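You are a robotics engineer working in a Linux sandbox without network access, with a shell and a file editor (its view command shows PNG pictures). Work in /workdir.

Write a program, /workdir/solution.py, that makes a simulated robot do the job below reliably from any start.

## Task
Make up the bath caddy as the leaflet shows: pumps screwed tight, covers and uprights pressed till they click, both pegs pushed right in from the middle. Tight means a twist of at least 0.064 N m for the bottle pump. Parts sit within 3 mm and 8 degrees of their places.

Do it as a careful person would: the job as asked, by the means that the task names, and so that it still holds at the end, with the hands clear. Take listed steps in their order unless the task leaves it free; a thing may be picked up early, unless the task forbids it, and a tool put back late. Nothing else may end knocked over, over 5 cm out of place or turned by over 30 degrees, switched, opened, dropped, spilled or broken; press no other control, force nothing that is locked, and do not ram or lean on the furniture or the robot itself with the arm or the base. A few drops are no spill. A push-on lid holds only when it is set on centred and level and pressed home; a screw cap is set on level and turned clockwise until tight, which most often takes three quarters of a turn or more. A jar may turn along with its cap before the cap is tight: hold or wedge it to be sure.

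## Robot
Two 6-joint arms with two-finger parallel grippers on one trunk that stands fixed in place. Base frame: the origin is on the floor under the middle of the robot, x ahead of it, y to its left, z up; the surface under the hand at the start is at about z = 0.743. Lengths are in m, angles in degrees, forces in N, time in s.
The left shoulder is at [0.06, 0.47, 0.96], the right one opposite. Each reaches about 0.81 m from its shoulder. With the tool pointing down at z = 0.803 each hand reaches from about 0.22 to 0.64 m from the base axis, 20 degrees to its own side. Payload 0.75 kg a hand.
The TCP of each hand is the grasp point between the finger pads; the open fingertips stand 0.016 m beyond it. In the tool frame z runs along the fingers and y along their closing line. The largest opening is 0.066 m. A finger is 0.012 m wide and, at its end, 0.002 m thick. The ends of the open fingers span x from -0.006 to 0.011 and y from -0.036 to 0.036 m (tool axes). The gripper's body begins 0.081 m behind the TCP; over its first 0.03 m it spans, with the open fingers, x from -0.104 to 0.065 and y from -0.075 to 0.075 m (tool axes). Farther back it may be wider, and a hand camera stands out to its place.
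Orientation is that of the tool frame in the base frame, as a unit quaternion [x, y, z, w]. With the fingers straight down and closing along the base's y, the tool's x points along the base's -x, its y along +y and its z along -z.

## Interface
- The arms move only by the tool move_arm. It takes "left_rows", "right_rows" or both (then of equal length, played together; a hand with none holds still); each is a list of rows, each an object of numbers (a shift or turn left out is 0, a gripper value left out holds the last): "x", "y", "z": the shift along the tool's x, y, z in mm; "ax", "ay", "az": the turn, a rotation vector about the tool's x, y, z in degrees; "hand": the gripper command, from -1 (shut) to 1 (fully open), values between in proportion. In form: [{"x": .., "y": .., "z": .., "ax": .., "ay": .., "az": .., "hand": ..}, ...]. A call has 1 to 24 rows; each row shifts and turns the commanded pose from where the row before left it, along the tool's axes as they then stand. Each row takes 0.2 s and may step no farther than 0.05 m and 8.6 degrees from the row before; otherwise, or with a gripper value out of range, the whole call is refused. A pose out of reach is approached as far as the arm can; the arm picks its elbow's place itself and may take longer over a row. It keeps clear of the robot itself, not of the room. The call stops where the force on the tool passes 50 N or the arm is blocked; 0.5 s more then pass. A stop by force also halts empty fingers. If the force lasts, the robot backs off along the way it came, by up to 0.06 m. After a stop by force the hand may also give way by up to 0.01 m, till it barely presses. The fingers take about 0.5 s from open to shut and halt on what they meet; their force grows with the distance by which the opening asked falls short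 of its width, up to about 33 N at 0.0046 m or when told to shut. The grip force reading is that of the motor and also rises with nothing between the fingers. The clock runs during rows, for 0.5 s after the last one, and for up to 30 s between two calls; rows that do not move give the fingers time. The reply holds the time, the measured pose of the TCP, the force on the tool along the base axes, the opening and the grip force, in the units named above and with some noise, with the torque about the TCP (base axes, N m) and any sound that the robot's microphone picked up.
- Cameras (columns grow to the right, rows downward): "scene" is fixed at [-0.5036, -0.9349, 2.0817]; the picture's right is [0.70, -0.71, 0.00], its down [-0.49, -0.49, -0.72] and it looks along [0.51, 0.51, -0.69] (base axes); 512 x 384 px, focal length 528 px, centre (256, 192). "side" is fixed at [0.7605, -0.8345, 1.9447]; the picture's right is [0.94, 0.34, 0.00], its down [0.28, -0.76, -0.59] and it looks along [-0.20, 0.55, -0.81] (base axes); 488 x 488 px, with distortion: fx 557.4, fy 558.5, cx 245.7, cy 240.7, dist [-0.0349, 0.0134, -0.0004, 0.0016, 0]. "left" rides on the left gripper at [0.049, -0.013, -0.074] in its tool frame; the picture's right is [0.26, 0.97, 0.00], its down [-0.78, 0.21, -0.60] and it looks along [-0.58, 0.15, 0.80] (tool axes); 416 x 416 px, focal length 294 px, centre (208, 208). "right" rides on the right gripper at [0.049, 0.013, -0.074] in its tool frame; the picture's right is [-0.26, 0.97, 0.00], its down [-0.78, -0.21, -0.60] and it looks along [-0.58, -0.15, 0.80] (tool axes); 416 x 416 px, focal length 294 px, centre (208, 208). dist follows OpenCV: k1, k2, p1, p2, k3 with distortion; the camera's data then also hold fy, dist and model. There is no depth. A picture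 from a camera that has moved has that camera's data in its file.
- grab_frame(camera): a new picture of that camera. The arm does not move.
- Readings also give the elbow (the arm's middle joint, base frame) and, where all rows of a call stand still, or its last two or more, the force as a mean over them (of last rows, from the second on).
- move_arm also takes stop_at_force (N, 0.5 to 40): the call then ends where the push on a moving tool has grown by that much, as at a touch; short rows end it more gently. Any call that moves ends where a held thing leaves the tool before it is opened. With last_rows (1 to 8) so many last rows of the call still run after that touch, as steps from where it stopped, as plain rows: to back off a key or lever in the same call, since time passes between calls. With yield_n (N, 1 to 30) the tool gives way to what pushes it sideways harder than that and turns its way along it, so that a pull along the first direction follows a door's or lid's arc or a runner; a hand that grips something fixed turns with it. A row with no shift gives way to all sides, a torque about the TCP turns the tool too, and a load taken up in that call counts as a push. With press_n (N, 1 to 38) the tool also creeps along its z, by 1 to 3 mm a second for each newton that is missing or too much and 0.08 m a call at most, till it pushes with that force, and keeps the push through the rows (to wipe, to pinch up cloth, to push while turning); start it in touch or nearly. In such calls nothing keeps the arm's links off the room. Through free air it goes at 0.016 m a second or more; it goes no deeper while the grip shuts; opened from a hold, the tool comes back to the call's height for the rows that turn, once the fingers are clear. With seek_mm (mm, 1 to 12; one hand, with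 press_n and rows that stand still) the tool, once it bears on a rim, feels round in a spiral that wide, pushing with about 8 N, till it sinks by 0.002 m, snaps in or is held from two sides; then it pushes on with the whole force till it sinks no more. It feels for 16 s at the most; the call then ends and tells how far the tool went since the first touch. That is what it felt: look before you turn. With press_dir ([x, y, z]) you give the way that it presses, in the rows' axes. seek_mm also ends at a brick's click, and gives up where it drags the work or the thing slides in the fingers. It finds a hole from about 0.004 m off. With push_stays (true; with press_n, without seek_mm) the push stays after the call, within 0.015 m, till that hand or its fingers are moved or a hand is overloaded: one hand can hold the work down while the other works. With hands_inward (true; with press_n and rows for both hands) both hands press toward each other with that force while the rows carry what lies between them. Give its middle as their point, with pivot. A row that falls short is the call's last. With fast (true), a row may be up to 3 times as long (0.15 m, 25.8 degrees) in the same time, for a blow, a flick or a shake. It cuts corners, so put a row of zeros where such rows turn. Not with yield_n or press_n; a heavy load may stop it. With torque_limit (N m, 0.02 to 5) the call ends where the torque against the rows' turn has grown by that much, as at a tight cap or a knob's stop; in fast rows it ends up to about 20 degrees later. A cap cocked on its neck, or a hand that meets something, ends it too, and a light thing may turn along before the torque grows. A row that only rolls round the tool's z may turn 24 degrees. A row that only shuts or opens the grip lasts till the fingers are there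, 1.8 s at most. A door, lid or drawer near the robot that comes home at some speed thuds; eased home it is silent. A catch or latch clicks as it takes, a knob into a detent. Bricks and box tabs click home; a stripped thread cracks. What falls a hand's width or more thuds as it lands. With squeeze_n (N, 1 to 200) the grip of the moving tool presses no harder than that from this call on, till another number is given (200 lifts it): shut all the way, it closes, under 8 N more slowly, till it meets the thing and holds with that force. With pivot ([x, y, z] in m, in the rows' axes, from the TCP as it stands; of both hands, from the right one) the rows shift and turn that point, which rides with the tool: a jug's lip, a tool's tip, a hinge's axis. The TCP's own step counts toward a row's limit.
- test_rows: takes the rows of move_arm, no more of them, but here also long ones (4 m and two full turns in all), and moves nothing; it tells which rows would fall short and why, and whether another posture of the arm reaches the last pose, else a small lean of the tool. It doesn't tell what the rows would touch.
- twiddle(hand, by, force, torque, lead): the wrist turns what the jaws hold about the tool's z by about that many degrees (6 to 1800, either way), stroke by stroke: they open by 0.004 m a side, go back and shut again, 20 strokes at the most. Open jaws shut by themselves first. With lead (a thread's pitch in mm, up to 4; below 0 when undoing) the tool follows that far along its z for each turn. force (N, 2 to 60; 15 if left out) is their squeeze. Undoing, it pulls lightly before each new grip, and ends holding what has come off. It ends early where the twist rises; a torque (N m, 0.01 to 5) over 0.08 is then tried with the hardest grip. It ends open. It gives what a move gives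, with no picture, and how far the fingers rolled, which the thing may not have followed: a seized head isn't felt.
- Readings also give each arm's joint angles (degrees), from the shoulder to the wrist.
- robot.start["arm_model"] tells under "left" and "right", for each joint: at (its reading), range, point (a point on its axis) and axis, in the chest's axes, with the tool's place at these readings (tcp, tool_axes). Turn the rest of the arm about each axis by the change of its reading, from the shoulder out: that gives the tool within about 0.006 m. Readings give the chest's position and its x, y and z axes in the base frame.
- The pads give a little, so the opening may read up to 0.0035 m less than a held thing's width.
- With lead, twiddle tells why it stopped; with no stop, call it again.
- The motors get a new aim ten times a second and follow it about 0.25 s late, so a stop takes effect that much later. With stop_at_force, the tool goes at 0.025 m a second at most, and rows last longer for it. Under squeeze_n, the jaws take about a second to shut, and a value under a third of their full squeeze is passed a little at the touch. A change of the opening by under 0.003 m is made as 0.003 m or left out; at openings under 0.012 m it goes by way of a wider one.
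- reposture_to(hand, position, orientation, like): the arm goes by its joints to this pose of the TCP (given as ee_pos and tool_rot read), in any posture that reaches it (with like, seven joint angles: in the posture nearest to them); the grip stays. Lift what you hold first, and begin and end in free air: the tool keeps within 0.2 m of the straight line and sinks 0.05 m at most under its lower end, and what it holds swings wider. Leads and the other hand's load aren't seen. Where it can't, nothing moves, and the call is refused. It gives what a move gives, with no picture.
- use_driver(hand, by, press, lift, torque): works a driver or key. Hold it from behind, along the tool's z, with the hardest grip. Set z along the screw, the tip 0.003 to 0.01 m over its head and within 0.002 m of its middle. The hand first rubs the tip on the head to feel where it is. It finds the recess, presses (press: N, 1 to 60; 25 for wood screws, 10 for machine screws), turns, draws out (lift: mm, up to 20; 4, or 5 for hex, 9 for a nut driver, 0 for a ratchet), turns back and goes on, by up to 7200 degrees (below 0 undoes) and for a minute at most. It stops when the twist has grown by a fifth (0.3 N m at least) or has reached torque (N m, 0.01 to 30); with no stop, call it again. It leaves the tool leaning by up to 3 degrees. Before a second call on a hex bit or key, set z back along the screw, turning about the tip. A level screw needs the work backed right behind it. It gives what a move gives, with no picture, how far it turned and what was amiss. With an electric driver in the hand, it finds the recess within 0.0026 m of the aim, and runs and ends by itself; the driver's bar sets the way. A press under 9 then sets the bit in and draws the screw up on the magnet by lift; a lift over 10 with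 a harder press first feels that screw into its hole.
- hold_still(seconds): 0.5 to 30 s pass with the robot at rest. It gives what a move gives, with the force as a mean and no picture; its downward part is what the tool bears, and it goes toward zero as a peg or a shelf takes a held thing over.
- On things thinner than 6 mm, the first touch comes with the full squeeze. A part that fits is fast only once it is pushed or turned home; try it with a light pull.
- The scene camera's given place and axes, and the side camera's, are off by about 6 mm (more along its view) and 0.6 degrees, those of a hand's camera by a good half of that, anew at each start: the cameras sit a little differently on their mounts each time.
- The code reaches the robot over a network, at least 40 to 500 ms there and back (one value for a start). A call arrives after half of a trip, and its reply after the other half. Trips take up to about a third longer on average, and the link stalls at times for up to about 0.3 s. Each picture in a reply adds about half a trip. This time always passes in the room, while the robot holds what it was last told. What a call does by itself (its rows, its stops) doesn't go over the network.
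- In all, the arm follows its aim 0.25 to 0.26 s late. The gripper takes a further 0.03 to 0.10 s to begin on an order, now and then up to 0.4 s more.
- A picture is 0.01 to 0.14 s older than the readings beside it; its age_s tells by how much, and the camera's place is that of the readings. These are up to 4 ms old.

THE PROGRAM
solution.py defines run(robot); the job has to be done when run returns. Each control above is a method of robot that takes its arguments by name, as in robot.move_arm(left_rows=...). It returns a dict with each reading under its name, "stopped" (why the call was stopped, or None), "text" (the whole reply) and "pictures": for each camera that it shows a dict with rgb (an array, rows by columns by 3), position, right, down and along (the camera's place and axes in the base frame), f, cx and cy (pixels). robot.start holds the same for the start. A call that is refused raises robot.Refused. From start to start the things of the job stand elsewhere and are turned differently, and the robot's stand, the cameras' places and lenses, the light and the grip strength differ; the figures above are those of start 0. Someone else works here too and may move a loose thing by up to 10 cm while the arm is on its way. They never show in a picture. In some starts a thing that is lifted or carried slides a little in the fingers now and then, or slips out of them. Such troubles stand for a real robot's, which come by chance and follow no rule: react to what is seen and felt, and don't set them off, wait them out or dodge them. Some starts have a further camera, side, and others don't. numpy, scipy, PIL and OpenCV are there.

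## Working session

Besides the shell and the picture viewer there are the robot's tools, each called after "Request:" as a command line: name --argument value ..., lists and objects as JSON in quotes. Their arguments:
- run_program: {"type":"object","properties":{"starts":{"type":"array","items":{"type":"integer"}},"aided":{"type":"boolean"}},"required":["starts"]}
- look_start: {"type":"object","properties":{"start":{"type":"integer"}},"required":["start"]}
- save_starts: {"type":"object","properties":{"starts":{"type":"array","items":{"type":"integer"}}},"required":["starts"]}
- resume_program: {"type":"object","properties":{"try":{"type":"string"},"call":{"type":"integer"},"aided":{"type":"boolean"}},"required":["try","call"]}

Start 0 reads:
time: 0.0
left_ee_pos: [0.3122, 0.1678, 1.0796]
left_tool_rot: [0.001, 1.0, 0.008, -0.007]
left_force: [0.3, 0.0, -0.2]
left_wrist_torque: [-0.02, -0.01, 0.0]
left_opening: 0.0661
left_grip_force: 0.1
left_joint angles: [50.1, 7.8, 0.0, 76.5, 0.1, 97.0, 50.0]
left_elbow: [0.1238, 0.3939, 1.2488]
right_ee_pos: [0.3211, -0.1474, 1.0061]
right_tool_rot: [-0.003, 1.0, -0.008, -0.007]
right_force: [0.4, 0.0, -0.1]
right_wrist_torque: [0.03, 0.0, 0.01]
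right_opening: 0.0661
right_grip_force: 0.1
right_joint angles: [51.0, 12.1, 0.0, 84.5, 0.1, 84.5, 50.6]
right_elbow: [0.1358, -0.3761, 1.2409]
chest position: [-0.0001, -0.0001, 0.9599]
chest axes: [[1.0, 0.0, 0.0], [0.0, 1.0, 0.0], [0.0, 0.0, 1.0]]
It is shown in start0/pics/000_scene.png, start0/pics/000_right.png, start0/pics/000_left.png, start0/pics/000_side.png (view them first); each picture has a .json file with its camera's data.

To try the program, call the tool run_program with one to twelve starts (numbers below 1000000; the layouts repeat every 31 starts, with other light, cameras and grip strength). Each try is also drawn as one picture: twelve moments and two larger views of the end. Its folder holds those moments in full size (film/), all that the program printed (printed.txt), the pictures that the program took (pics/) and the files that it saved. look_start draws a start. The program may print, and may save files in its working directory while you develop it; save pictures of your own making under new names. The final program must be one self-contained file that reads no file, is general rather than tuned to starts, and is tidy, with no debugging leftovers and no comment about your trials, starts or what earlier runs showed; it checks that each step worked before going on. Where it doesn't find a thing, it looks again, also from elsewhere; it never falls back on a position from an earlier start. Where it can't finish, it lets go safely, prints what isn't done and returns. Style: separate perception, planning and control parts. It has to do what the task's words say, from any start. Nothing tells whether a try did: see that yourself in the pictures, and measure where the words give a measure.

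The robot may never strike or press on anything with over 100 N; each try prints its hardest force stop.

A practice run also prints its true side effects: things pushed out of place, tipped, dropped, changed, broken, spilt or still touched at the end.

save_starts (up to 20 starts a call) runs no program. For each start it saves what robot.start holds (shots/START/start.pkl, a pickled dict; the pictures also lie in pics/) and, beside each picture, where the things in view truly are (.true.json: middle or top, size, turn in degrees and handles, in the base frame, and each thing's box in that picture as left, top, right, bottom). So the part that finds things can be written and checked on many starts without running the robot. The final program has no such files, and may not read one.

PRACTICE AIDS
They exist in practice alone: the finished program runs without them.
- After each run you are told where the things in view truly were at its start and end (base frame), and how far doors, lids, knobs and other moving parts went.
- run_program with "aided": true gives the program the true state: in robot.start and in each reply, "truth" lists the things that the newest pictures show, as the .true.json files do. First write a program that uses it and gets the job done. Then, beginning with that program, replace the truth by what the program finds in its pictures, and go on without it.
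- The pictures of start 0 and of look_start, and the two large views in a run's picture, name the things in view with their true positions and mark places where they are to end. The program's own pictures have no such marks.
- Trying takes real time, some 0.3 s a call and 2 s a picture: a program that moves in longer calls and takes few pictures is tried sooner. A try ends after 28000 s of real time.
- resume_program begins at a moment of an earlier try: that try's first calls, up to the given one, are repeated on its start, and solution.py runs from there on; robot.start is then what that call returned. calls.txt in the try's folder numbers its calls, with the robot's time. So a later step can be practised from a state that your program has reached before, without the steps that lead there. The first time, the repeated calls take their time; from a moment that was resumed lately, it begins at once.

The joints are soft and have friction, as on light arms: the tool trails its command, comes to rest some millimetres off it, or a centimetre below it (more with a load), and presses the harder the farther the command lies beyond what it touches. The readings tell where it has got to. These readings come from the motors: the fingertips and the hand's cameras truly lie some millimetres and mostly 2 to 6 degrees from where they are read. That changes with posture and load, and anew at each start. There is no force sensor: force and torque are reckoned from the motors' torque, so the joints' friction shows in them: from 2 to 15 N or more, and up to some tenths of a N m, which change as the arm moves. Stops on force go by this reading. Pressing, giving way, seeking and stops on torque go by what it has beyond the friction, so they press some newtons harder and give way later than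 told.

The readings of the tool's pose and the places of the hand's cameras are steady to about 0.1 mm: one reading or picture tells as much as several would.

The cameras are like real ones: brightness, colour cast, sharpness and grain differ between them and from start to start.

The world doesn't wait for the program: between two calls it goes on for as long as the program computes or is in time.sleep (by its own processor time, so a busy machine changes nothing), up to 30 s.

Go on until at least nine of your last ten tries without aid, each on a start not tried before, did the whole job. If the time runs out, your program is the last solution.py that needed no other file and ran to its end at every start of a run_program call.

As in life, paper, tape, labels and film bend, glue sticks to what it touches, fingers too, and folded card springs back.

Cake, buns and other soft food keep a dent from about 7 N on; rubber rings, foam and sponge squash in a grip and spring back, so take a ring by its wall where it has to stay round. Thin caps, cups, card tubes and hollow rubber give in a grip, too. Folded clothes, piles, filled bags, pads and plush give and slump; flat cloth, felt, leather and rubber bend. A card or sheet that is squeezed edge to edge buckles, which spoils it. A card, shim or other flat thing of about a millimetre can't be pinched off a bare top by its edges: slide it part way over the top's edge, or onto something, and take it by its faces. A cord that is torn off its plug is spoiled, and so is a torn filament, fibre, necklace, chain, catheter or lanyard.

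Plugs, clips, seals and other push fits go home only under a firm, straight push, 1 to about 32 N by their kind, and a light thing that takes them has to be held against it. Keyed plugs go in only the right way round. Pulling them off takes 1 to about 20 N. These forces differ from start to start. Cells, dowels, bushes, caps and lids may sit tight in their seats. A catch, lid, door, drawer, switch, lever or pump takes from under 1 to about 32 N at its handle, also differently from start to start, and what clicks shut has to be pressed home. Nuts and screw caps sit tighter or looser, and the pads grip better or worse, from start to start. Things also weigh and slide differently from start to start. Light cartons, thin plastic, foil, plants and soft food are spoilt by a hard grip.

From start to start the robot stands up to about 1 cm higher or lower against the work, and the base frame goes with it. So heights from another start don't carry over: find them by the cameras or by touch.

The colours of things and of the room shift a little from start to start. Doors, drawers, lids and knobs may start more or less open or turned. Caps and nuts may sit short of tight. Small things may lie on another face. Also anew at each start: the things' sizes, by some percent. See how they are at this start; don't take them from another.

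```bash
cd /workdir; ls -laR . | head -50; cat start0/pics/*.json; nproc; free -g; python3 -c "import cv2, scipy, numpy; print(cv2.__version__, scipy.__version__, numpy.__version__)"; pip list 2>/dev/null
```

```text
.:
total 16
drwxr-xr-x  4 agent agent 4096 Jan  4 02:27 .
drwxr-xr-x 22 root  root  4096 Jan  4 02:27 ..
drwxr-xr-x  2 agent agent 4096 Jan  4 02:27 pics
drwxr-xr-x  3 agent agent 4096 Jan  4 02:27 start0

./pics:
total 8
drwxr-xr-x 2 agent agent 4096 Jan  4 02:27 .
drwxr-xr-x 4 agent agent 4096 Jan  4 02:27 ..

./start0:
total 12
drwxr-xr-x 3 agent agent 4096 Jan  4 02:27 .
drwxr-xr-x 4 agent agent 4096 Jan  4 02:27 ..
drwxr-xr-x 2 agent agent 4096 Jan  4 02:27 pics

./start0/pics:
total 1160
drwxr-xr-x 2 agent agent   4096 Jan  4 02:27 .
drwxr-xr-x 3 agent agent   4096 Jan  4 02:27 ..
-rw-r--r-- 1 agent agent    197 Jan  1  1970 000_left.json
-rw-r--r-- 1 agent agent 245996 Jan  1  1970 000_left.png
-rw-r--r-- 1 agent agent    199 Jan  1  1970 000_right.json
-rw-r--r-- 1 agent agent 252678 Jan  1  1970 000_right.png
-rw-r--r-- 1 agent agent    198 Jan  1  1970 000_scene.json
-rw-r--r-- 1 agent agent 319422 Jan  1  1970 000_scene.png
-rw-r--r-- 1 agent agent    273 Jan  1  1970 000_side.json
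-rw-r--r-- 1 agent agent 336410 Jan  1  1970 000_side.png
{"position": [0.2648, 0.1541, 1.1535], "right": [-0.2553, 0.9666, 0.0196], "down": [0.7843, 0.1951, 0.589], "along": [0.5655, 0.1657, -0.8079], "f": 294.0, "cx": 208.0, "cy": 208.0, "age_s": 0.074}{"position": [0.2748, -0.134, 1.081], "right": [0.2499, 0.9681, -0.0185], "down": [0.7847, -0.1913, 0.5895], "along": [0.5672, -0.1619, -0.8075], "f": 294.0, "cx": 208.0, "cy": 208.0, "age_s": 0.076}{"position": [-0.5036, -0.9349, 2.0817], "right": [0.7034, -0.7108, 0.0], "down": [-0.493, -0.4879, -0.7204], "along": [0.512, 0.5068, -0.6936], "f": 527.5, "cx": 256.0, "cy": 192.0, "age_s": 0.081}{"position": [0.7605, -0.8345, 1.9447], "right": [0.94, 0.3412, 0.0], "down": [0.2759, -0.76, -0.5884], "along": [-0.2008, 0.5531, -0.8086], "f": 557.4, "cx": 245.7, "cy": 240.7, "fy": 558.5, "dist": [-0.0349, 0.0134, -0.0004, 0.0016, 0], "model": "radial", "age_s": 0.087}2
               total        used        free      shared  buff/cache   available
Mem:               3           0           3           0           0           3
Swap:              0           0           0
4.12.0 1.16.1 2.3.5
```

View /workdir/start0/pics/000_scene.png

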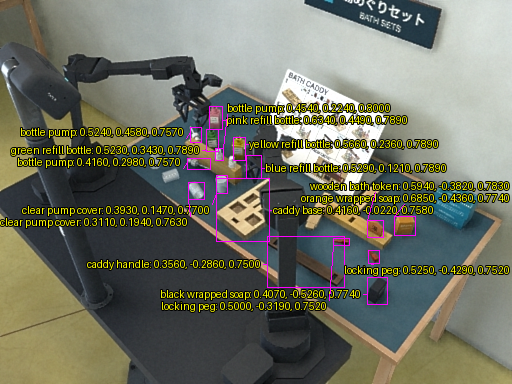

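View /workdir/start0/pics/000_right.png

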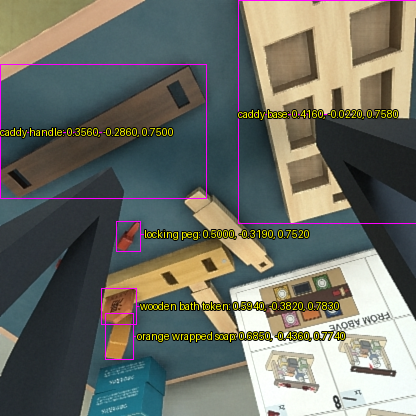

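View /workdir/start0/pics/000_left.png

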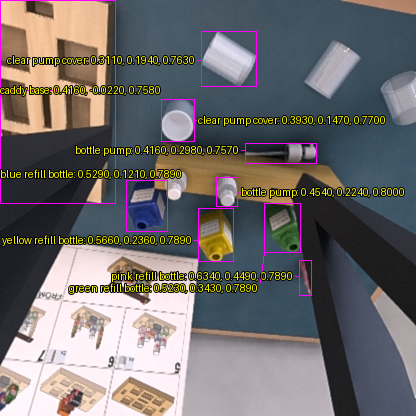

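View /workdir/start0/pics/000_side.png

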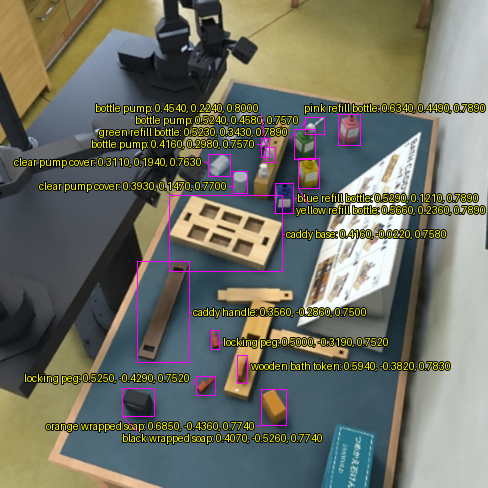

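Request:
save_starts --starts '[0,1,2,3,4,5,6,7,8,9,10,11,12,13,14,15,16,17,18,19]'

```text
shots/0: start.pkl, pics/000_scene.true.json, pics/000_right.true.json, pics/000_left.true.json, pics/000_side.true.json
shots/1: start.pkl, pics/000_scene.true.json, pics/000_right.true.json, pics/000_left.true.json, pics/000_side.true.json
shots/2: start.pkl, pics/000_scene.true.json, pics/000_right.true.json, pics/000_left.true.json, pics/000_side.true.json
shots/3: start.pkl, pics/000_scene.true.json, pics/000_right.true.json, pics/000_left.true.json, pics/000_side.true.json
shots/4: start.pkl, pics/000_scene.true.json, pics/000_right.true.json, pics/000_left.true.json, pics/000_side.true.json
shots/5: start.pkl, pics/000_scene.true.json, pics/000_right.true.json, pics/000_left.true.json, pics/000_side.true.json
shots/6: start.pkl, pics/000_scene.true.json, pics/000_right.true.json, pics/000_left.true.json, pics/000_side.true.json
shots/7: start.pkl, pics/000_scene.true.json, pics/000_right.true.json, pics/000_left.true.json, pics/000_side.true.json
shots/8: start.pkl, pics/000_scene.true.json, pics/000_right.true.json, pics/000_left.true.json, pics/000_side.true.json
shots/9: start.pkl, pics/000_scene.true.json, pics/000_right.true.json, pics/000_left.true.json, pics/000_side.true.json
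shots/10: start.pkl, pics/000_scene.true.json, pics/000_right.true.json, pics/000_left.true.json, pics/000_side.true.json
shots/11: start.pkl, pics/000_scene.true.json, pics/000_right.true.json, pics/000_left.true.json, pics/000_side.true.json
shots/12: start.pkl, pics/000_scene.true.json, pics/000_right.true.json, pics/000_left.true.json, pics/000_side.true.json
shots/13: start.pkl, pics/000_scene.true.json, pics/000_right.true.json, pics/000_left.true.json, pics/000_side.true.json
shots/14: start.pkl, pics/000_scene.true.json, pics/000_right.true.json, pics/000_left.true.json, pics/000_side.true.json
shots/15: start.pkl, pics/000_scene.true.json, pics/000_right.true.json, pics/000_left.true.json, pics/000_side.true.json
shots/16: start.pkl, pics/000_scene.true.json, pics/000_right.true.json, pics/000_left.true.json, pics/000_side.true.json
shots/17: start.pkl, pics/000_scene.true.json, pics/000_right.true.json, pics/000_left.true.json, pics/000_side.true.json
shots/18: start.pkl, pics/000_scene.true.json, pics/000_right.true.json, pics/000_left.true.json, pics/000_side.true.json
shots/19: start.pkl, pics/000_scene.true.json, pics/000_right.true.json, pics/000_left.true.json, pics/000_side.true.json
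```

Request:
look_start --start 1

```text
time: 0.0
left_ee_pos: [0.4028, 0.2507, 1.0326]
left_tool_rot: [0.001, 1.0, 0.006, -0.009]
left_force: [-0.8, 0.4, 0.7]
left_wrist_torque: [0.04, 0.01, -0.01]
left_opening: 0.0659
left_grip_force: 0.0
left_joint angles: [32.6, 10.2, 0.0, 82.2, 0.0, 88.9, 32.5]
left_elbow: [0.1539, 0.4101, 1.2451]
right_ee_pos: [0.3461, -0.0629, 0.9695]
right_tool_rot: [-0.004, 1.0, -0.011, -0.007]
right_force: [-0.2, 1.1, 0.2]
right_wrist_torque: [-0.01, 0.02, 0.0]
right_opening: 0.0659
right_grip_force: 0.2
right_joint angles: [54.9, 30.4, 0.0, 63.3, 0.0, 87.8, 54.4]
right_elbow: [0.1771, -0.304, 1.1879]
chest position: [0.0, -0.0, 0.96]
chest axes: [[1.0, 0.0, 0.0], [0.0, 1.0, 0.0], [0.0, 0.0, 1.0]]
pictures: runs/002_start1/pics/000_scene.png, runs/002_start1/pics/000_right.png, runs/002_start1/pics/000_left.png, runs/002_start1/pics/000_side.png
```

```bash
cd /workdir; ls shots/0 shots/0/pics; cat shots/0/pics/000_scene.true.json; echo; cat shots/0/pics/000_side.true.json; python3 -c "
import pickle
d=pickle.load(open('shots/0/start.pkl','rb'))
for k,v in d.items():
    if k!='pictures': print(k,v)
    else:
        for c,p in v.items(): print(c,{a:(b if a!='rgb' else b.shape) for a,b in p.items()})
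"
```

```text
shots/0:
pics
start.pkl

shots/0/pics:
000_left.json
000_left.png
000_left.true.json
000_right.json
000_right.png
000_right.true.json
000_scene.json
000_scene.png
000_scene.true.json
000_side.json
000_side.png
000_side.true.json
{"time_s": 0.0, "things": [{"name": "caddy base", "centre": [0.416, -0.022, 0.758], "size": [0.264, 0.144, 0.029], "yaw": -1.0, "tilt": 0, "foot_top_z": [0.743, 0.772], "box": [216, 178, 269, 241]}, {"name": "blue refill bottle", "centre": [0.529, 0.121, 0.789], "size": [0.043, 0.043, 0.091], "yaw": 22.0, "tilt": 0, "foot_top_z": [0.743, 0.834], "box": [246, 155, 261, 178]}, {"name": "pink refill bottle", "centre": [0.634, 0.449, 0.789], "size": [0.043, 0.043, 0.091], "yaw": 38.0, "tilt": 0, "foot_top_z": [0.743, 0.834], "box": [209, 106, 222, 129]}, {"name": "green refill bottle", "centre": [0.523, 0.343, 0.789], "size": [0.043, 0.043, 0.091], "yaw": -38.0, "tilt": 0, "foot_top_z": [0.743, 0.834], "box": [206, 129, 218, 151]}, {"name": "yellow refill bottle", "centre": [0.566, 0.236, 0.789], "size": [0.043, 0.043, 0.091], "yaw": 127.0, "tilt": 0, "foot_top_z": [0.743, 0.834], "box": [233, 137, 245, 160]}, {"name": "orange wrapped soap", "centre": [0.685, -0.436, 0.774], "size": [0.052, 0.029, 0.062], "yaw": 140.0, "tilt": 0, "foot_top_z": [0.743, 0.805], "box": [394, 216, 415, 235]}, {"name": "black wrapped soap", "centre": [0.407, -0.526, 0.774], "size": [0.052, 0.029, 0.062], "yaw": 5.0, "tilt": 0, "foot_top_z": [0.743, 0.805], "box": [367, 277, 387, 304]}, {"name": "wooden bath token", "centre": [0.594, -0.382, 0.783], "size": [0.05, 0.008, 0.072], "yaw": -86.0, "tilt": 0, "foot_top_z": [0.747, 0.819], "box": [367, 220, 383, 237]}, {"name": "caddy handle", "centre": [0.356, -0.286, 0.75], "size": [0.268, 0.039, 0.012], "yaw": -84.0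, "tilt": 0, "foot_top_z": [0.743, 0.756], "box": [267, 236, 344, 287]}, {"name": "locking peg", "centre": [0.525, -0.429, 0.752], "size": [0.049, 0.014, 0.018], "yaw": 65.0, "tilt": 0, "foot_top_z": [0.743, 0.761], "box": [368, 250, 379, 263]}, {"name": "locking peg", "centre": [0.5, -0.319, 0.752], "size": [0.049, 0.014, 0.018], "yaw": 123.0, "tilt": 0, "foot_top_z": [0.743, 0.761], "box": [333, 238, 349, 245]}, {"name": "bottle pump", "centre": [0.524, 0.458, 0.757], "size": [0.027, 0.027, 0.101], "yaw": -26.0, "tilt": 91, "foot_top_z": [0.741, 0.773], "box": [190, 127, 201, 142]}, {"name": "clear pump cover", "centre": [0.393, 0.147, 0.77], "size": [0.04, 0.04, 0.053], "yaw": -110.0, "tilt": 0, "foot_top_z": [0.744, 0.796], "box": [216, 175, 227, 193]}, {"name": "bottle pump", "centre": [0.416, 0.298, 0.757], "size": [0.027, 0.027, 0.101], "yaw": -171.0, "tilt": 91, "foot_top_z": [0.741, 0.773], "box": [187, 158, 210, 169]}, {"name": "clear pump cover", "centre": [0.311, 0.194, 0.763], "size": [0.04, 0.04, 0.053], "yaw": 74.0, "tilt": 90, "foot_top_z": [0.743, 0.783], "box": [188, 182, 204, 199]}, {"name": "bottle pump", "centre": [0.454, 0.224, 0.8], "size": [0.027, 0.027, 0.101], "yaw": -86.0, "tilt": 0, "foot_top_z": [0.75, 0.851], "box": [215, 148, 223, 160]}]}
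{"time_s": 0.0, "things": [{"name": "caddy base", "centre": [0.416, -0.022, 0.758], "size": [0.264, 0.144, 0.029], "yaw": -1.0, "tilt": 0, "foot_top_z": [0.743, 0.772], "box": [169, 195, 282, 271]}, {"name": "blue refill bottle", "centre": [0.529, 0.121, 0.789], "size": [0.043, 0.043, 0.091], "yaw": 22.0, "tilt": 0, "foot_top_z": [0.743, 0.834], "box": [275, 183, 293, 213]}, {"name": "pink refill bottle", "centre": [0.634, 0.449, 0.789], "size": [0.043, 0.043, 0.091], "yaw": 38.0, "tilt": 0, "foot_top_z": [0.743, 0.834], "box": [338, 114, 360, 145]}, {"name": "green refill bottle", "centre": [0.523, 0.343, 0.789], "size": [0.043, 0.043, 0.091], "yaw": -38.0, "tilt": 0, "foot_top_z": [0.743, 0.834], "box": [294, 129, 315, 159]}, {"name": "yellow refill bottle", "centre": [0.566, 0.236, 0.789], "size": [0.043, 0.043, 0.091], "yaw": 127.0, "tilt": 0, "foot_top_z": [0.743, 0.834], "box": [298, 158, 319, 188]}, {"name": "orange wrapped soap", "centre": [0.685, -0.436, 0.774], "size": [0.052, 0.029, 0.062], "yaw": 140.0, "tilt": 0, "foot_top_z": [0.743, 0.805], "box": [261, 389, 286, 425]}, {"name": "black wrapped soap", "centre": [0.407, -0.526, 0.774], "size": [0.052, 0.029, 0.062], "yaw": 5.0, "tilt": 0, "foot_top_z": [0.743, 0.805], "box": [122, 388, 154, 416]}, {"name": "wooden bath token", "centre": [0.594, -0.382, 0.783], "size": [0.05, 0.008, 0.072], "yaw": -86.0, "tilt": 0, "foot_top_z": [0.747, 0.819], "box": [237, 355, 247, 383]}, {"name": "caddy handle", "centre": [0.356, -0.286, 0.75], "size": [0.268, 0.039, 0.012], "yaw": -84.0, "tilt": 0, "foot_top_z": [0.743, 0.756], "box": [137, 261, 189, 362]}, {"name": "locking peg", "centre": [0.525, -0.429, 0.752], "size": [0.049, 0.014, 0.018], "yaw": 65.0, "tilt": 0, "foot_top_z": [0.743, 0.761], "box": [196, 376, 215, 395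]}, {"name": "locking peg", "centre": [0.5, -0.319, 0.752], "size": [0.049, 0.014, 0.018], "yaw": 123.0, "tilt": 0, "foot_top_z": [0.743, 0.761], "box": [211, 330, 219, 349]}, {"name": "bottle pump", "centre": [0.524, 0.458, 0.757], "size": [0.027, 0.027, 0.101], "yaw": -26.0, "tilt": 91, "foot_top_z": [0.741, 0.773], "box": [305, 117, 324, 134]}, {"name": "clear pump cover", "centre": [0.393, 0.147, 0.77], "size": [0.04, 0.04, 0.053], "yaw": -110.0, "tilt": 0, "foot_top_z": [0.744, 0.796], "box": [233, 171, 247, 193]}, {"name": "bottle pump", "centre": [0.416, 0.298, 0.757], "size": [0.027, 0.027, 0.101], "yaw": -171.0, "tilt": 91, "foot_top_z": [0.741, 0.773], "box": [261, 138, 269, 157]}, {"name": "clear pump cover", "centre": [0.311, 0.194, 0.763], "size": [0.04, 0.04, 0.053], "yaw": 74.0, "tilt": 90, "foot_top_z": [0.743, 0.783], "box": [208, 154, 230, 176]}, {"name": "bottle pump", "centre": [0.454, 0.224, 0.8], "size": [0.027, 0.027, 0.101], "yaw": -86.0, "tilt": 0, "foot_top_z": [0.75, 0.851], "box": [265, 147, 275, 162]}]}stopped None
text time: 0.0
left_ee_pos: [0.3122, 0.1678, 1.0796]
left_tool_rot: [0.001, 1.0, 0.008, -0.007]
left_force: [0.3, 0.0, -0.2]
left_wrist_torque: [-0.02, -0.01, 0.0]
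left_opening: 0.0661
left_grip_force: 0.1
left_joint angles: [50.1, 7.8, 0.0, 76.5, 0.1, 97.0, 50.0]
left_elbow: [0.1238, 0.3939, 1.2488]
right_ee_pos: [0.3211, -0.1474, 1.0061]
right_tool_rot: [-0.003, 1.0, -0.008, -0.007]
right_force: [0.4, 0.0, -0.1]
right_wrist_torque: [0.03, 0.0, 0.01]
right_opening: 0.0661
right_grip_force: 0.1
right_joint angles: [51.0, 12.1, 0.0, 84.5, 0.1, 84.5, 50.6]
right_elbow: [0.1358, -0.3761, 1.2409]
chest position: [-0.0001, -0.0001, 0.9599]
chest axes: [[1.0, 0.0, 0.0], [0.0, 1.0, 0.0], [0.0, 0.0, 1.0]]
time 0.0
left_ee_pos [0.3122, 0.1678, 1.0796]
left_tool_rot [0.001, 1.0, 0.008, -0.007]
left_force [0.3, 0.0, -0.2]
left_wrist_torque [-0.02, -0.01, 0.0]
left_opening 0.0661
left_grip_force 0.1
left_joint angles [50.1, 7.8, 0.0, 76.5, 0.1, 97.0, 50.0]
left_elbow [0.1238, 0.3939, 1.2488]
right_ee_pos [0.3211, -0.1474, 1.0061]
right_tool_rot [-0.003, 1.0, -0.008, -0.007]
right_force [0.4, 0.0, -0.1]
right_wrist_torque [0.03, 0.0, 0.01]
right_opening 0.0661
right_grip_force 0.1
right_joint angles [51.0, 12.1, 0.0, 84.5, 0.1, 84.5, 50.6]
right_elbow [0.1358, -0.3761, 1.2409]
chest position [-0.0001, -0.0001, 0.9599]
chest axes [[1.0, 0.0, 0.0], [0.0, 1.0, 0.0], [0.0, 0.0, 1.0]]
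scene {'position': array([-0.5036, -0.9349,  2.0817]), 'right': array([ 0.7034, -0.7108,  0.    ]), 'down': array([-0.493 , -0.4879, -0.7204]), 'along': array([ 0.512 ,  0.5068, -0.6936]), 'f': 527.5, 'cx': 256.0, 'cy': 192.0, 'age_s': 0.081, 'rgb': (384, 512, 3)}
right {'position': array([ 0.2748, -0.134 ,  1.081 ]), 'right': array([ 0.2499,  0.9681, -0.0185]), 'down': array([ 0.7847, -0.1913,  0.5895]), 'along': array([ 0.5672, -0.1619, -0.8075]), 'f': 294.0, 'cx': 208.0, 'cy': 208.0, 'age_s': 0.076, 'rgb': (416, 416, 3)}
left {'position': array([0.2648, 0.1541, 1.1535]), 'right': array([-0.2553,  0.9666,  0.0196]), 'down': array([0.7843, 0.1951, 0.589 ]), 'along': array([ 0.5655,  0.1657, -0.8079]), 'f': 294.0, 'cx': 208.0, 'cy': 208.0, 'age_s': 0.074, 'rgb': (416, 416, 3)}
side {'position': array([ 0.7605, -0.8345,  1.9447]), 'right': array([0.94  , 0.3412, 0.    ]), 'down': array([ 0.2759, -0.76  , -0.5884]), 'along': array([-0.2008,  0.5531, -0.8086]), 'f': 557.4, 'cx': 245.7, 'cy': 240.7, 'fy': 558.5, 'dist': array([-0.0349,  0.0134, -0.0004,  0.0016,  0.    ]), 'model': 'radial', 'age_s': 0.087, 'rgb': (488, 488, 3)}
arm_model {'left': {'at': [50.14, 7.75, 0.0, 76.52, 0.06, 96.99, 50.01], 'range': [[-175.0, 175.0], [-104.0, 70.0], [0.0, 0.0], [2.0, 178.0], [-175.0, 175.0], [-105.0, 126.0], [-175.0, 175.0]], 'point': [[0.06, 0.47, -0.0481], [0.06, 0.47, 0.0], [0.06, 0.47, 0.0], [0.1238, 0.3936, 0.2892], [0.2513, 0.2409, 0.3092], [0.3151, 0.1645, 0.3192], [0.3135, 0.1662, 0.2144]], 'axis': [[0.0, 0.0, -1.0], [0.7676, 0.641, 0.0], [0.0, 0.0, 0.0], [0.7676, 0.641, 0.0], [-0.6378, 0.7637, -0.0998], [0.7676, 0.6409, -0.0011], [0.015, -0.0163, 0.9998]], 'slides': [False, False, False, False, False, False, False], 'tcp': [0.3122, 0.1678, 0.1195], 'tool_axes': [[-0.9999,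 0.0015, 0.0142], [0.0017, 0.9999, 0.0162], [-0.0142, 0.0163, -0.9998]]}, 'right': {'at': [50.97, 12.14, 0.0, 84.55, 0.07, 84.52, 50.63], 'range': [[-175.0, 175.0], [-104.0, 70.0], [0.0, 0.0], [2.0, 178.0], [-175.0, 175.0], [-105.0, 126.0], [-175.0, 175.0]], 'point': [[0.06, -0.47, -0.048], [0.06, -0.47, 0.0], [0.06, -0.47, 0.0], [0.1364, -0.3758, 0.2808], [0.2614, -0.2215, 0.2575], [0.324, -0.1443, 0.2458], [0.3225, -0.1459, 0.1411]], 'axis': [[0.0, 0.0, 1.0], [-0.7769, 0.6297, 0.0], [0.0, 0.0, 0.0], [-0.7769, 0.6297, 0.0], [0.6254, 0.7716, -0.1164], [-0.7768, 0.6298, 0.0012], [-0.0142, -0.0156, -0.9998]], 'slides': [False, False, False, False, False, False, False], 'tcp': [0.3212, -0.1474, 0.0461], 'tool_axes': [[-0.9999, -0.0051, 0.0135], [-0.0053, 0.9999, -0.0156], [-0.0134, -0.0156, -0.9998]]}}
```

Request:
save_starts --starts '[20,21,22,23,24,25,26,27,28,29,30]'

```text
shots/20: start.pkl, pics/000_scene.true.json, pics/000_right.true.json, pics/000_left.true.json, pics/000_side.true.json
shots/21: start.pkl, pics/000_scene.true.json, pics/000_right.true.json, pics/000_left.true.json, pics/000_side.true.json
shots/22: start.pkl, pics/000_scene.true.json, pics/000_right.true.json, pics/000_left.true.json, pics/000_side.true.json
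shots/23: start.pkl, pics/000_scene.true.json, pics/000_right.true.json, pics/000_left.true.json, pics/000_side.true.json
shots/24: start.pkl, pics/000_scene.true.json, pics/000_right.true.json, pics/000_left.true.json, pics/000_side.true.json
shots/25: start.pkl, pics/000_scene.true.json, pics/000_right.true.json, pics/000_left.true.json, pics/000_side.true.json
shots/26: start.pkl, pics/000_scene.true.json, pics/000_right.true.json, pics/000_left.true.json, pics/000_side.true.json
shots/27: start.pkl, pics/000_scene.true.json, pics/000_right.true.json, pics/000_left.true.json, pics/000_side.true.json
shots/28: start.pkl, pics/000_scene.true.json, pics/000_right.true.json, pics/000_left.true.json, pics/000_side.true.json
shots/29: start.pkl, pics/000_scene.true.json, pics/000_right.true.json, pics/000_left.true.json, pics/000_side.true.json
shots/30: start.pkl, pics/000_scene.true.json, pics/000_right.true.json, pics/000_left.true.json, pics/000_side.true.json
```

View /workdir/runs/002_start1/pics/000_side.png

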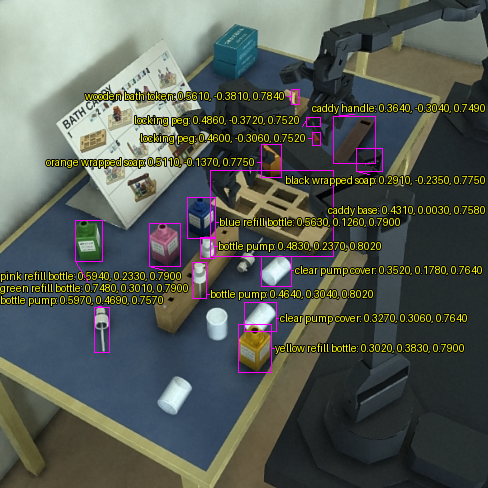

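```bash
cd /workdir; mkdir -p tools tmp; cat > tools/ls_truth.py <<'E'
import json,glob,sys
for s in range(31):
    th={}
    for f in glob.glob(f'shots/{s}/pics/*.true.json'):
        for t in json.load(open(f))['things']:
            th[(t['name'],tuple(t['centre']) if 'centre' in t else None)]=t
    if s<3:
      print('== start',s)
      for k in sorted(th):
        t=dict(th[k]); t.pop('box'); print('  ',*t.values())
    else:
      print(s,[ (t['name'][:10],t['centre'],t['size'],t['yaw']) for k,t in th.items() if t['name'] in('caddy base',)], len(th), set(k[0] for k in th)-{'caddy base','blue refill bottle','pink refill bottle','green refill bottle','yellow refill bottle','orange wrapped soap','black wrapped soap','wooden bath token','caddy handle','locking peg','bottle pump','clear pump cover'})
E
python3 tools/ls_truth.py
python3 - <<'E'
from PIL import Image
import numpy as np
for cam,n in (('side',0),('scene',0)):
  for k in range(3):
    ims=[Image.open(f'/workdir/shots/{s}/pics/000_{cam}.png') for s in range(k*12,min(31,k*12+12))]
    w=max(i.size[0] for i in ims);h=max(i.size[1] for i in ims)
    M=Image.new('RGB',(w*4,h*3))
    for i,im in enumerate(ims): M.paste(im,(i%4*w,i//4*h))
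    M.save(f'/workdir/tmp/m_{cam}{k}.png')
E
```

```text
== start 0Traceback (most recent call last):
  File "/workdir/tools/ls_truth.py", line 10, in <module>
    t=dict(th[k]); t.pop('box'); print('  ',*t.values())
                   ~~~~~^^^^^^^
KeyError: 'box'
```

View /workdir/tmp/m_side0.png

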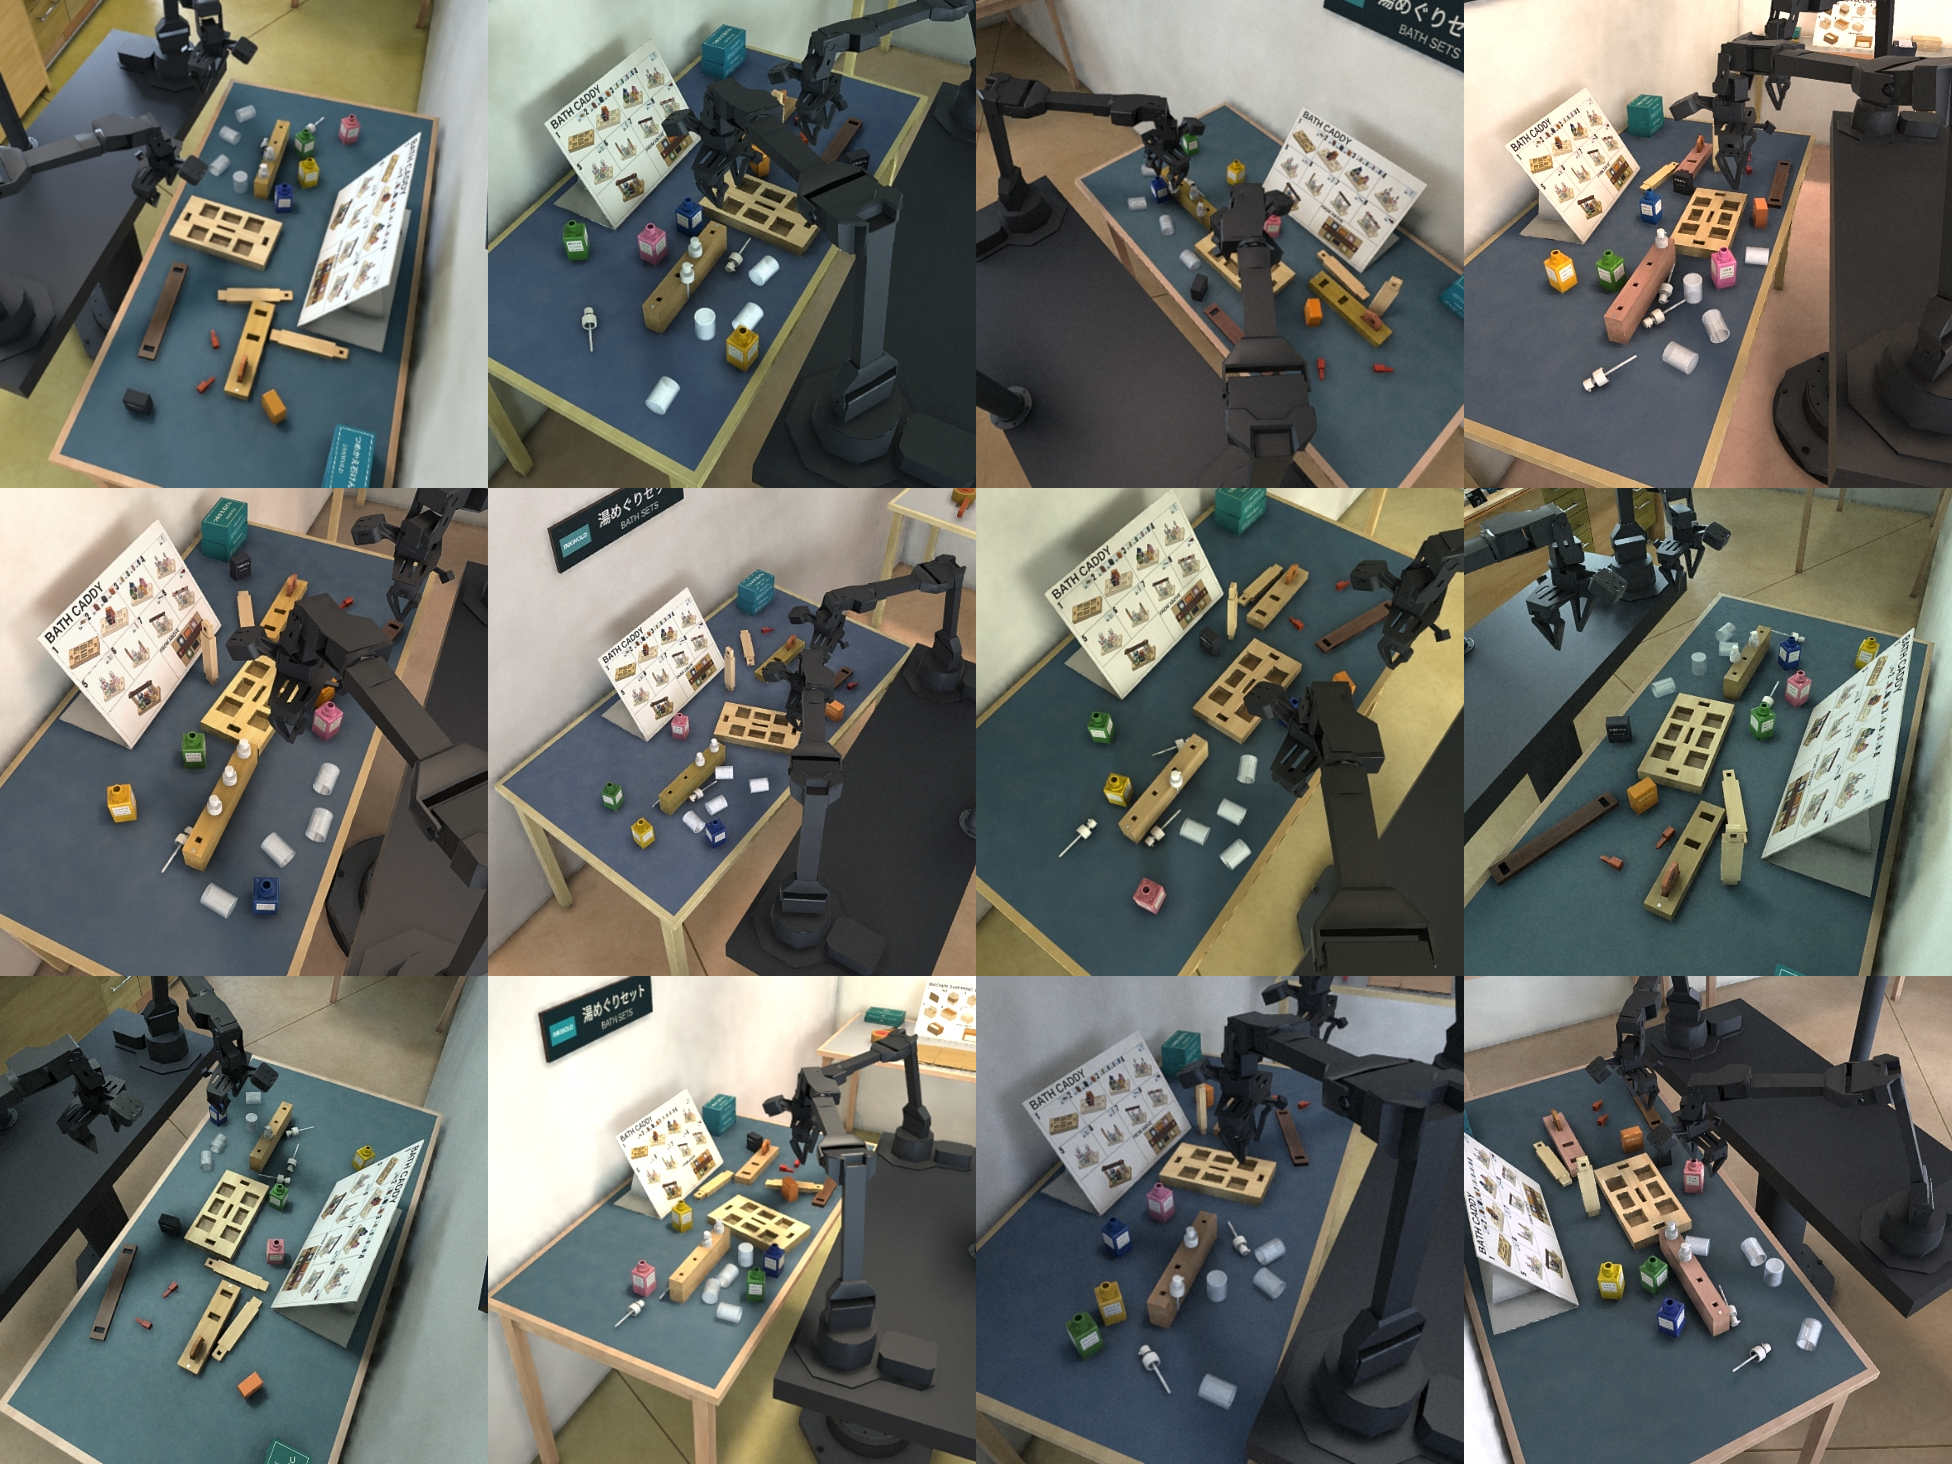

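```bash
cd /workdir; sed -i "s/t.pop('box')/t.pop('box',0)/" tools/ls_truth.py; python3 tools/ls_truth.py
```

```text
== start 0
   black wrapped soap [0.407, -0.526, 0.774] [0.052, 0.029, 0.062] 5.0 0 [0.743, 0.805]
   blue refill bottle [0.529, 0.121, 0.789] [0.043, 0.043, 0.091] 22.0 0 [0.743, 0.834]
   bottle pump [0.416, 0.298, 0.757] [0.027, 0.027, 0.101] -171.0 91 [0.741, 0.773]
   bottle pump [0.454, 0.224, 0.8] [0.027, 0.027, 0.101] -86.0 0 [0.75, 0.851]
   bottle pump [0.524, 0.458, 0.757] [0.027, 0.027, 0.101] -26.0 91 [0.741, 0.773]
   caddy base [0.416, -0.022, 0.758] [0.264, 0.144, 0.029] -1.0 0 [0.743, 0.772]
   caddy handle [0.356, -0.286, 0.75] [0.268, 0.039, 0.012] -84.0 0 [0.743, 0.756]
   clear pump cover [0.311, 0.194, 0.763] [0.04, 0.04, 0.053] 74.0 90 [0.743, 0.783]
   clear pump cover [0.393, 0.147, 0.77] [0.04, 0.04, 0.053] -110.0 0 [0.744, 0.796]
   green refill bottle [0.523, 0.343, 0.789] [0.043, 0.043, 0.091] -38.0 0 [0.743, 0.834]
   locking peg [0.5, -0.319, 0.752] [0.049, 0.014, 0.018] 123.0 0 [0.743, 0.761]
   locking peg [0.525, -0.429, 0.752] [0.049, 0.014, 0.018] 65.0 0 [0.743, 0.761]
   orange wrapped soap [0.685, -0.436, 0.774] [0.052, 0.029, 0.062] 140.0 0 [0.743, 0.805]
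   pink refill bottle [0.634, 0.449, 0.789] [0.043, 0.043, 0.091] 38.0 0 [0.743, 0.834]
   wooden bath token [0.594, -0.382, 0.783] [0.05, 0.008, 0.072] -86.0 0 [0.747, 0.819]
   yellow refill bottle [0.566, 0.236, 0.789] [0.043, 0.043, 0.091] 127.0 0 [0.743, 0.834]
== start 1
   black wrapped soap [0.291, -0.235, 0.775] [0.053, 0.03, 0.064] 48.0 0 [0.743, 0.807]
   blue refill bottle [0.563, 0.126, 0.79] [0.045, 0.045, 0.094] -9.0 0 [0.743, 0.837]
   bottle pump [0.464, 0.304, 0.802] [0.028, 0.028, 0.104] -44.0 0 [0.749, 0.854]
   bottle pump [0.483, 0.237, 0.802] [0.028, 0.028, 0.104] -92.0 0 [0.749, 0.854]
   bottle pump [0.597, 0.469, 0.757] [0.028, 0.028, 0.104] 39.0 91 [0.737, 0.777]
   caddy base [0.431, 0.003, 0.758] [0.272, 0.149, 0.03] -4.0 0 [0.743, 0.773]
   caddy handle [0.364, -0.304, 0.749] [0.276, 0.04, 0.013] -92.0 0 [0.743, 0.756]
   clear pump cover [0.327, 0.306, 0.764] [0.041, 0.041, 0.054] 83.0 90 [0.743, 0.784]
   clear pump cover [0.352, 0.178, 0.764] [0.041, 0.041, 0.054] -103.0 90 [0.743, 0.784]
   green refill bottle [0.748, 0.301, 0.79] [0.045, 0.045, 0.094] 123.0 0 [0.743, 0.837]
   locking peg [0.46, -0.306, 0.752] [0.05, 0.015, 0.018] -53.0 0 [0.743, 0.761]
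   locking peg [0.486, -0.372, 0.752] [0.05, 0.015, 0.018] -137.0 0 [0.743, 0.761]
   orange wrapped soap [0.511, -0.137, 0.775] [0.053, 0.03, 0.064] 141.0 0 [0.743, 0.807]
   pink refill bottle [0.594, 0.233, 0.79] [0.045, 0.045, 0.094] 174.0 0 [0.743, 0.837]
   wooden bath token [0.561, -0.381, 0.784] [0.051, 0.009, 0.074] -92.0 0 [0.746, 0.821]
   yellow refill bottle [0.302, 0.383, 0.79] [0.045, 0.045, 0.094] 171.0 0 [0.743, 0.837]
== start 2
   black wrapped soap [0.306, -0.013, 0.772] [0.052, 0.029, 0.063] 29.0 0 [0.74, 0.803]
   blue refill bottle [0.438, 0.351, 0.787] [0.044, 0.044, 0.092] -12.0 0 [0.74, 0.833]
   bottle pump [0.461, 0.296, 0.796] [0.027, 0.027, 0.103] 160.0 9 [0.743, 0.85]
   bottle pump [0.488, 0.229, 0.798] [0.027, 0.027, 0.103] -91.0 0 [0.747, 0.85]
   bottle pump [0.542, 0.301, 0.754] [0.027, 0.027, 0.103] 176.0 91 [0.738, 0.77]
   caddy base [0.463, -0.024, 0.755] [0.269, 0.147, 0.029] -89.0 0 [0.74, 0.77]
   caddy handle [0.295, -0.201, 0.747] [0.273, 0.04, 0.013] 90.0 0 [0.74, 0.753]
   clear pump cover [0.348, 0.08, 0.761] [0.04, 0.04, 0.054] -92.0 90 [0.74, 0.781]
   clear pump cover [0.374, 0.23, 0.761] [0.04, 0.04, 0.054] -117.0 90 [0.74, 0.781]
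   green refill bottle [0.658, 0.463, 0.787] [0.044, 0.044, 0.092] 75.0 0 [0.74, 0.833]
   locking peg [0.393, -0.38, 0.749] [0.049, 0.015, 0.018] -135.0 0 [0.74, 0.758]
   locking peg [0.511, -0.484, 0.749] [0.049, 0.015, 0.018] -46.0 0 [0.74, 0.758]
   orange wrapped soap [0.483, -0.269, 0.772] [0.052, 0.029, 0.063] -130.0 0 [0.74, 0.803]
   pink refill bottle [0.61, 0.007, 0.787] [0.044, 0.044, 0.092] 49.0 0 [0.74, 0.833]
   wooden bath token [0.573, -0.387, 0.78] [0.05, 0.008, 0.073] -91.0 0 [0.744, 0.817]
   yellow refill bottle [0.676, 0.24, 0.787] [0.044, 0.044, 0.092] 98.0 0 [0.74, 0.833]
3 [('caddy base', [0.47, -0.002, 0.745], [0.258, 0.141, 0.028], -92.0)] 16 set()
4 [('caddy base', [0.522, -0.032, 0.75], [0.263, 0.144, 0.029], -96.0)] 16 set()
5 [('caddy base', [0.469, -0.065, 0.754], [0.254, 0.139, 0.028], 17.0)] 16 set()
6 [('caddy base', [0.579, -0.076, 0.762], [0.24, 0.131, 0.026], -88.0)] 16 set()
7 [('caddy base', [0.452, 0.004, 0.754], [0.265, 0.145, 0.029], -85.0)] 16 set()
8 [('caddy base', [0.497, 0.066, 0.745], [0.244, 0.134, 0.027], -89.0)] 16 set()
9 [('caddy base', [0.425, 0.005, 0.763], [0.272, 0.149, 0.03], -17.0)] 16 set()
10 [('caddy base', [0.506, 0.031, 0.752], [0.251, 0.137, 0.027], 6.0)] 16 set()
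11 [('caddy base', [0.474, -0.013, 0.763], [0.272, 0.149, 0.03], -95.0)] 16 set()
12 [('caddy base', [0.44, 0.016, 0.758], [0.24, 0.131, 0.026], -20.0)] 16 set()
13 [('caddy base', [0.417, -0.136, 0.754], [0.249, 0.136, 0.027], -2.0)] 16 set()
14 [('caddy base', [0.474, 0.051, 0.753], [0.26, 0.142, 0.028], -88.0)] 16 set()
15 [('caddy base', [0.48, -0.079, 0.75], [0.248, 0.136, 0.027], 89.0)] 16 set()
16 [('caddy base', [0.423, -0.043, 0.754], [0.264, 0.144, 0.029], 93.0)] 16 set()
17 [('caddy base', [0.538, 0.026, 0.747], [0.267, 0.146, 0.029], -90.0)] 16 set()
18 [('caddy base', [0.435, 0.109, 0.754], [0.276, 0.151, 0.03], -3.0)] 16 set()
19 [('caddy base', [0.336, -0.08, 0.758], [0.267, 0.146, 0.029], -99.0)] 16 set()
20 [('caddy base', [0.53, -0.144, 0.749], [0.246, 0.135, 0.027], -171.0)] 16 set()
21 [('caddy base', [0.515, 0.06, 0.75], [0.239, 0.131, 0.026], 7.0)] 16 set()
22 [('caddy base', [0.401, 0.019, 0.763], [0.245, 0.134, 0.027], 5.0)] 16 set()
23 [('caddy base', [0.494, 0.047, 0.745], [0.248, 0.135, 0.027], 159.0)] 16 set()
24 [('caddy base', [0.414, 0.049, 0.763], [0.27, 0.147, 0.029], -177.0)] 16 set()
25 [('caddy base', [0.443, 0.102, 0.754], [0.27, 0.148, 0.03], -88.0)] 16 set()
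26 [('caddy base', [0.5, -0.032, 0.746], [0.239, 0.131, 0.026], -58.0)] 16 set()
27 [('caddy base', [0.509, 0.007, 0.754], [0.276, 0.151, 0.03], -9.0)] 16 set()
28 [('caddy base', [0.479, -0.004, 0.763], [0.265, 0.145, 0.029], -96.0)] 16 set()
29 [('caddy base', [0.518, -0.067, 0.748], [0.248, 0.136, 0.027], -84.0)] 16 set()
30 [('caddy base', [0.532, -0.024, 0.746], [0.239, 0.131, 0.026], -88.0)] 16 set()
```

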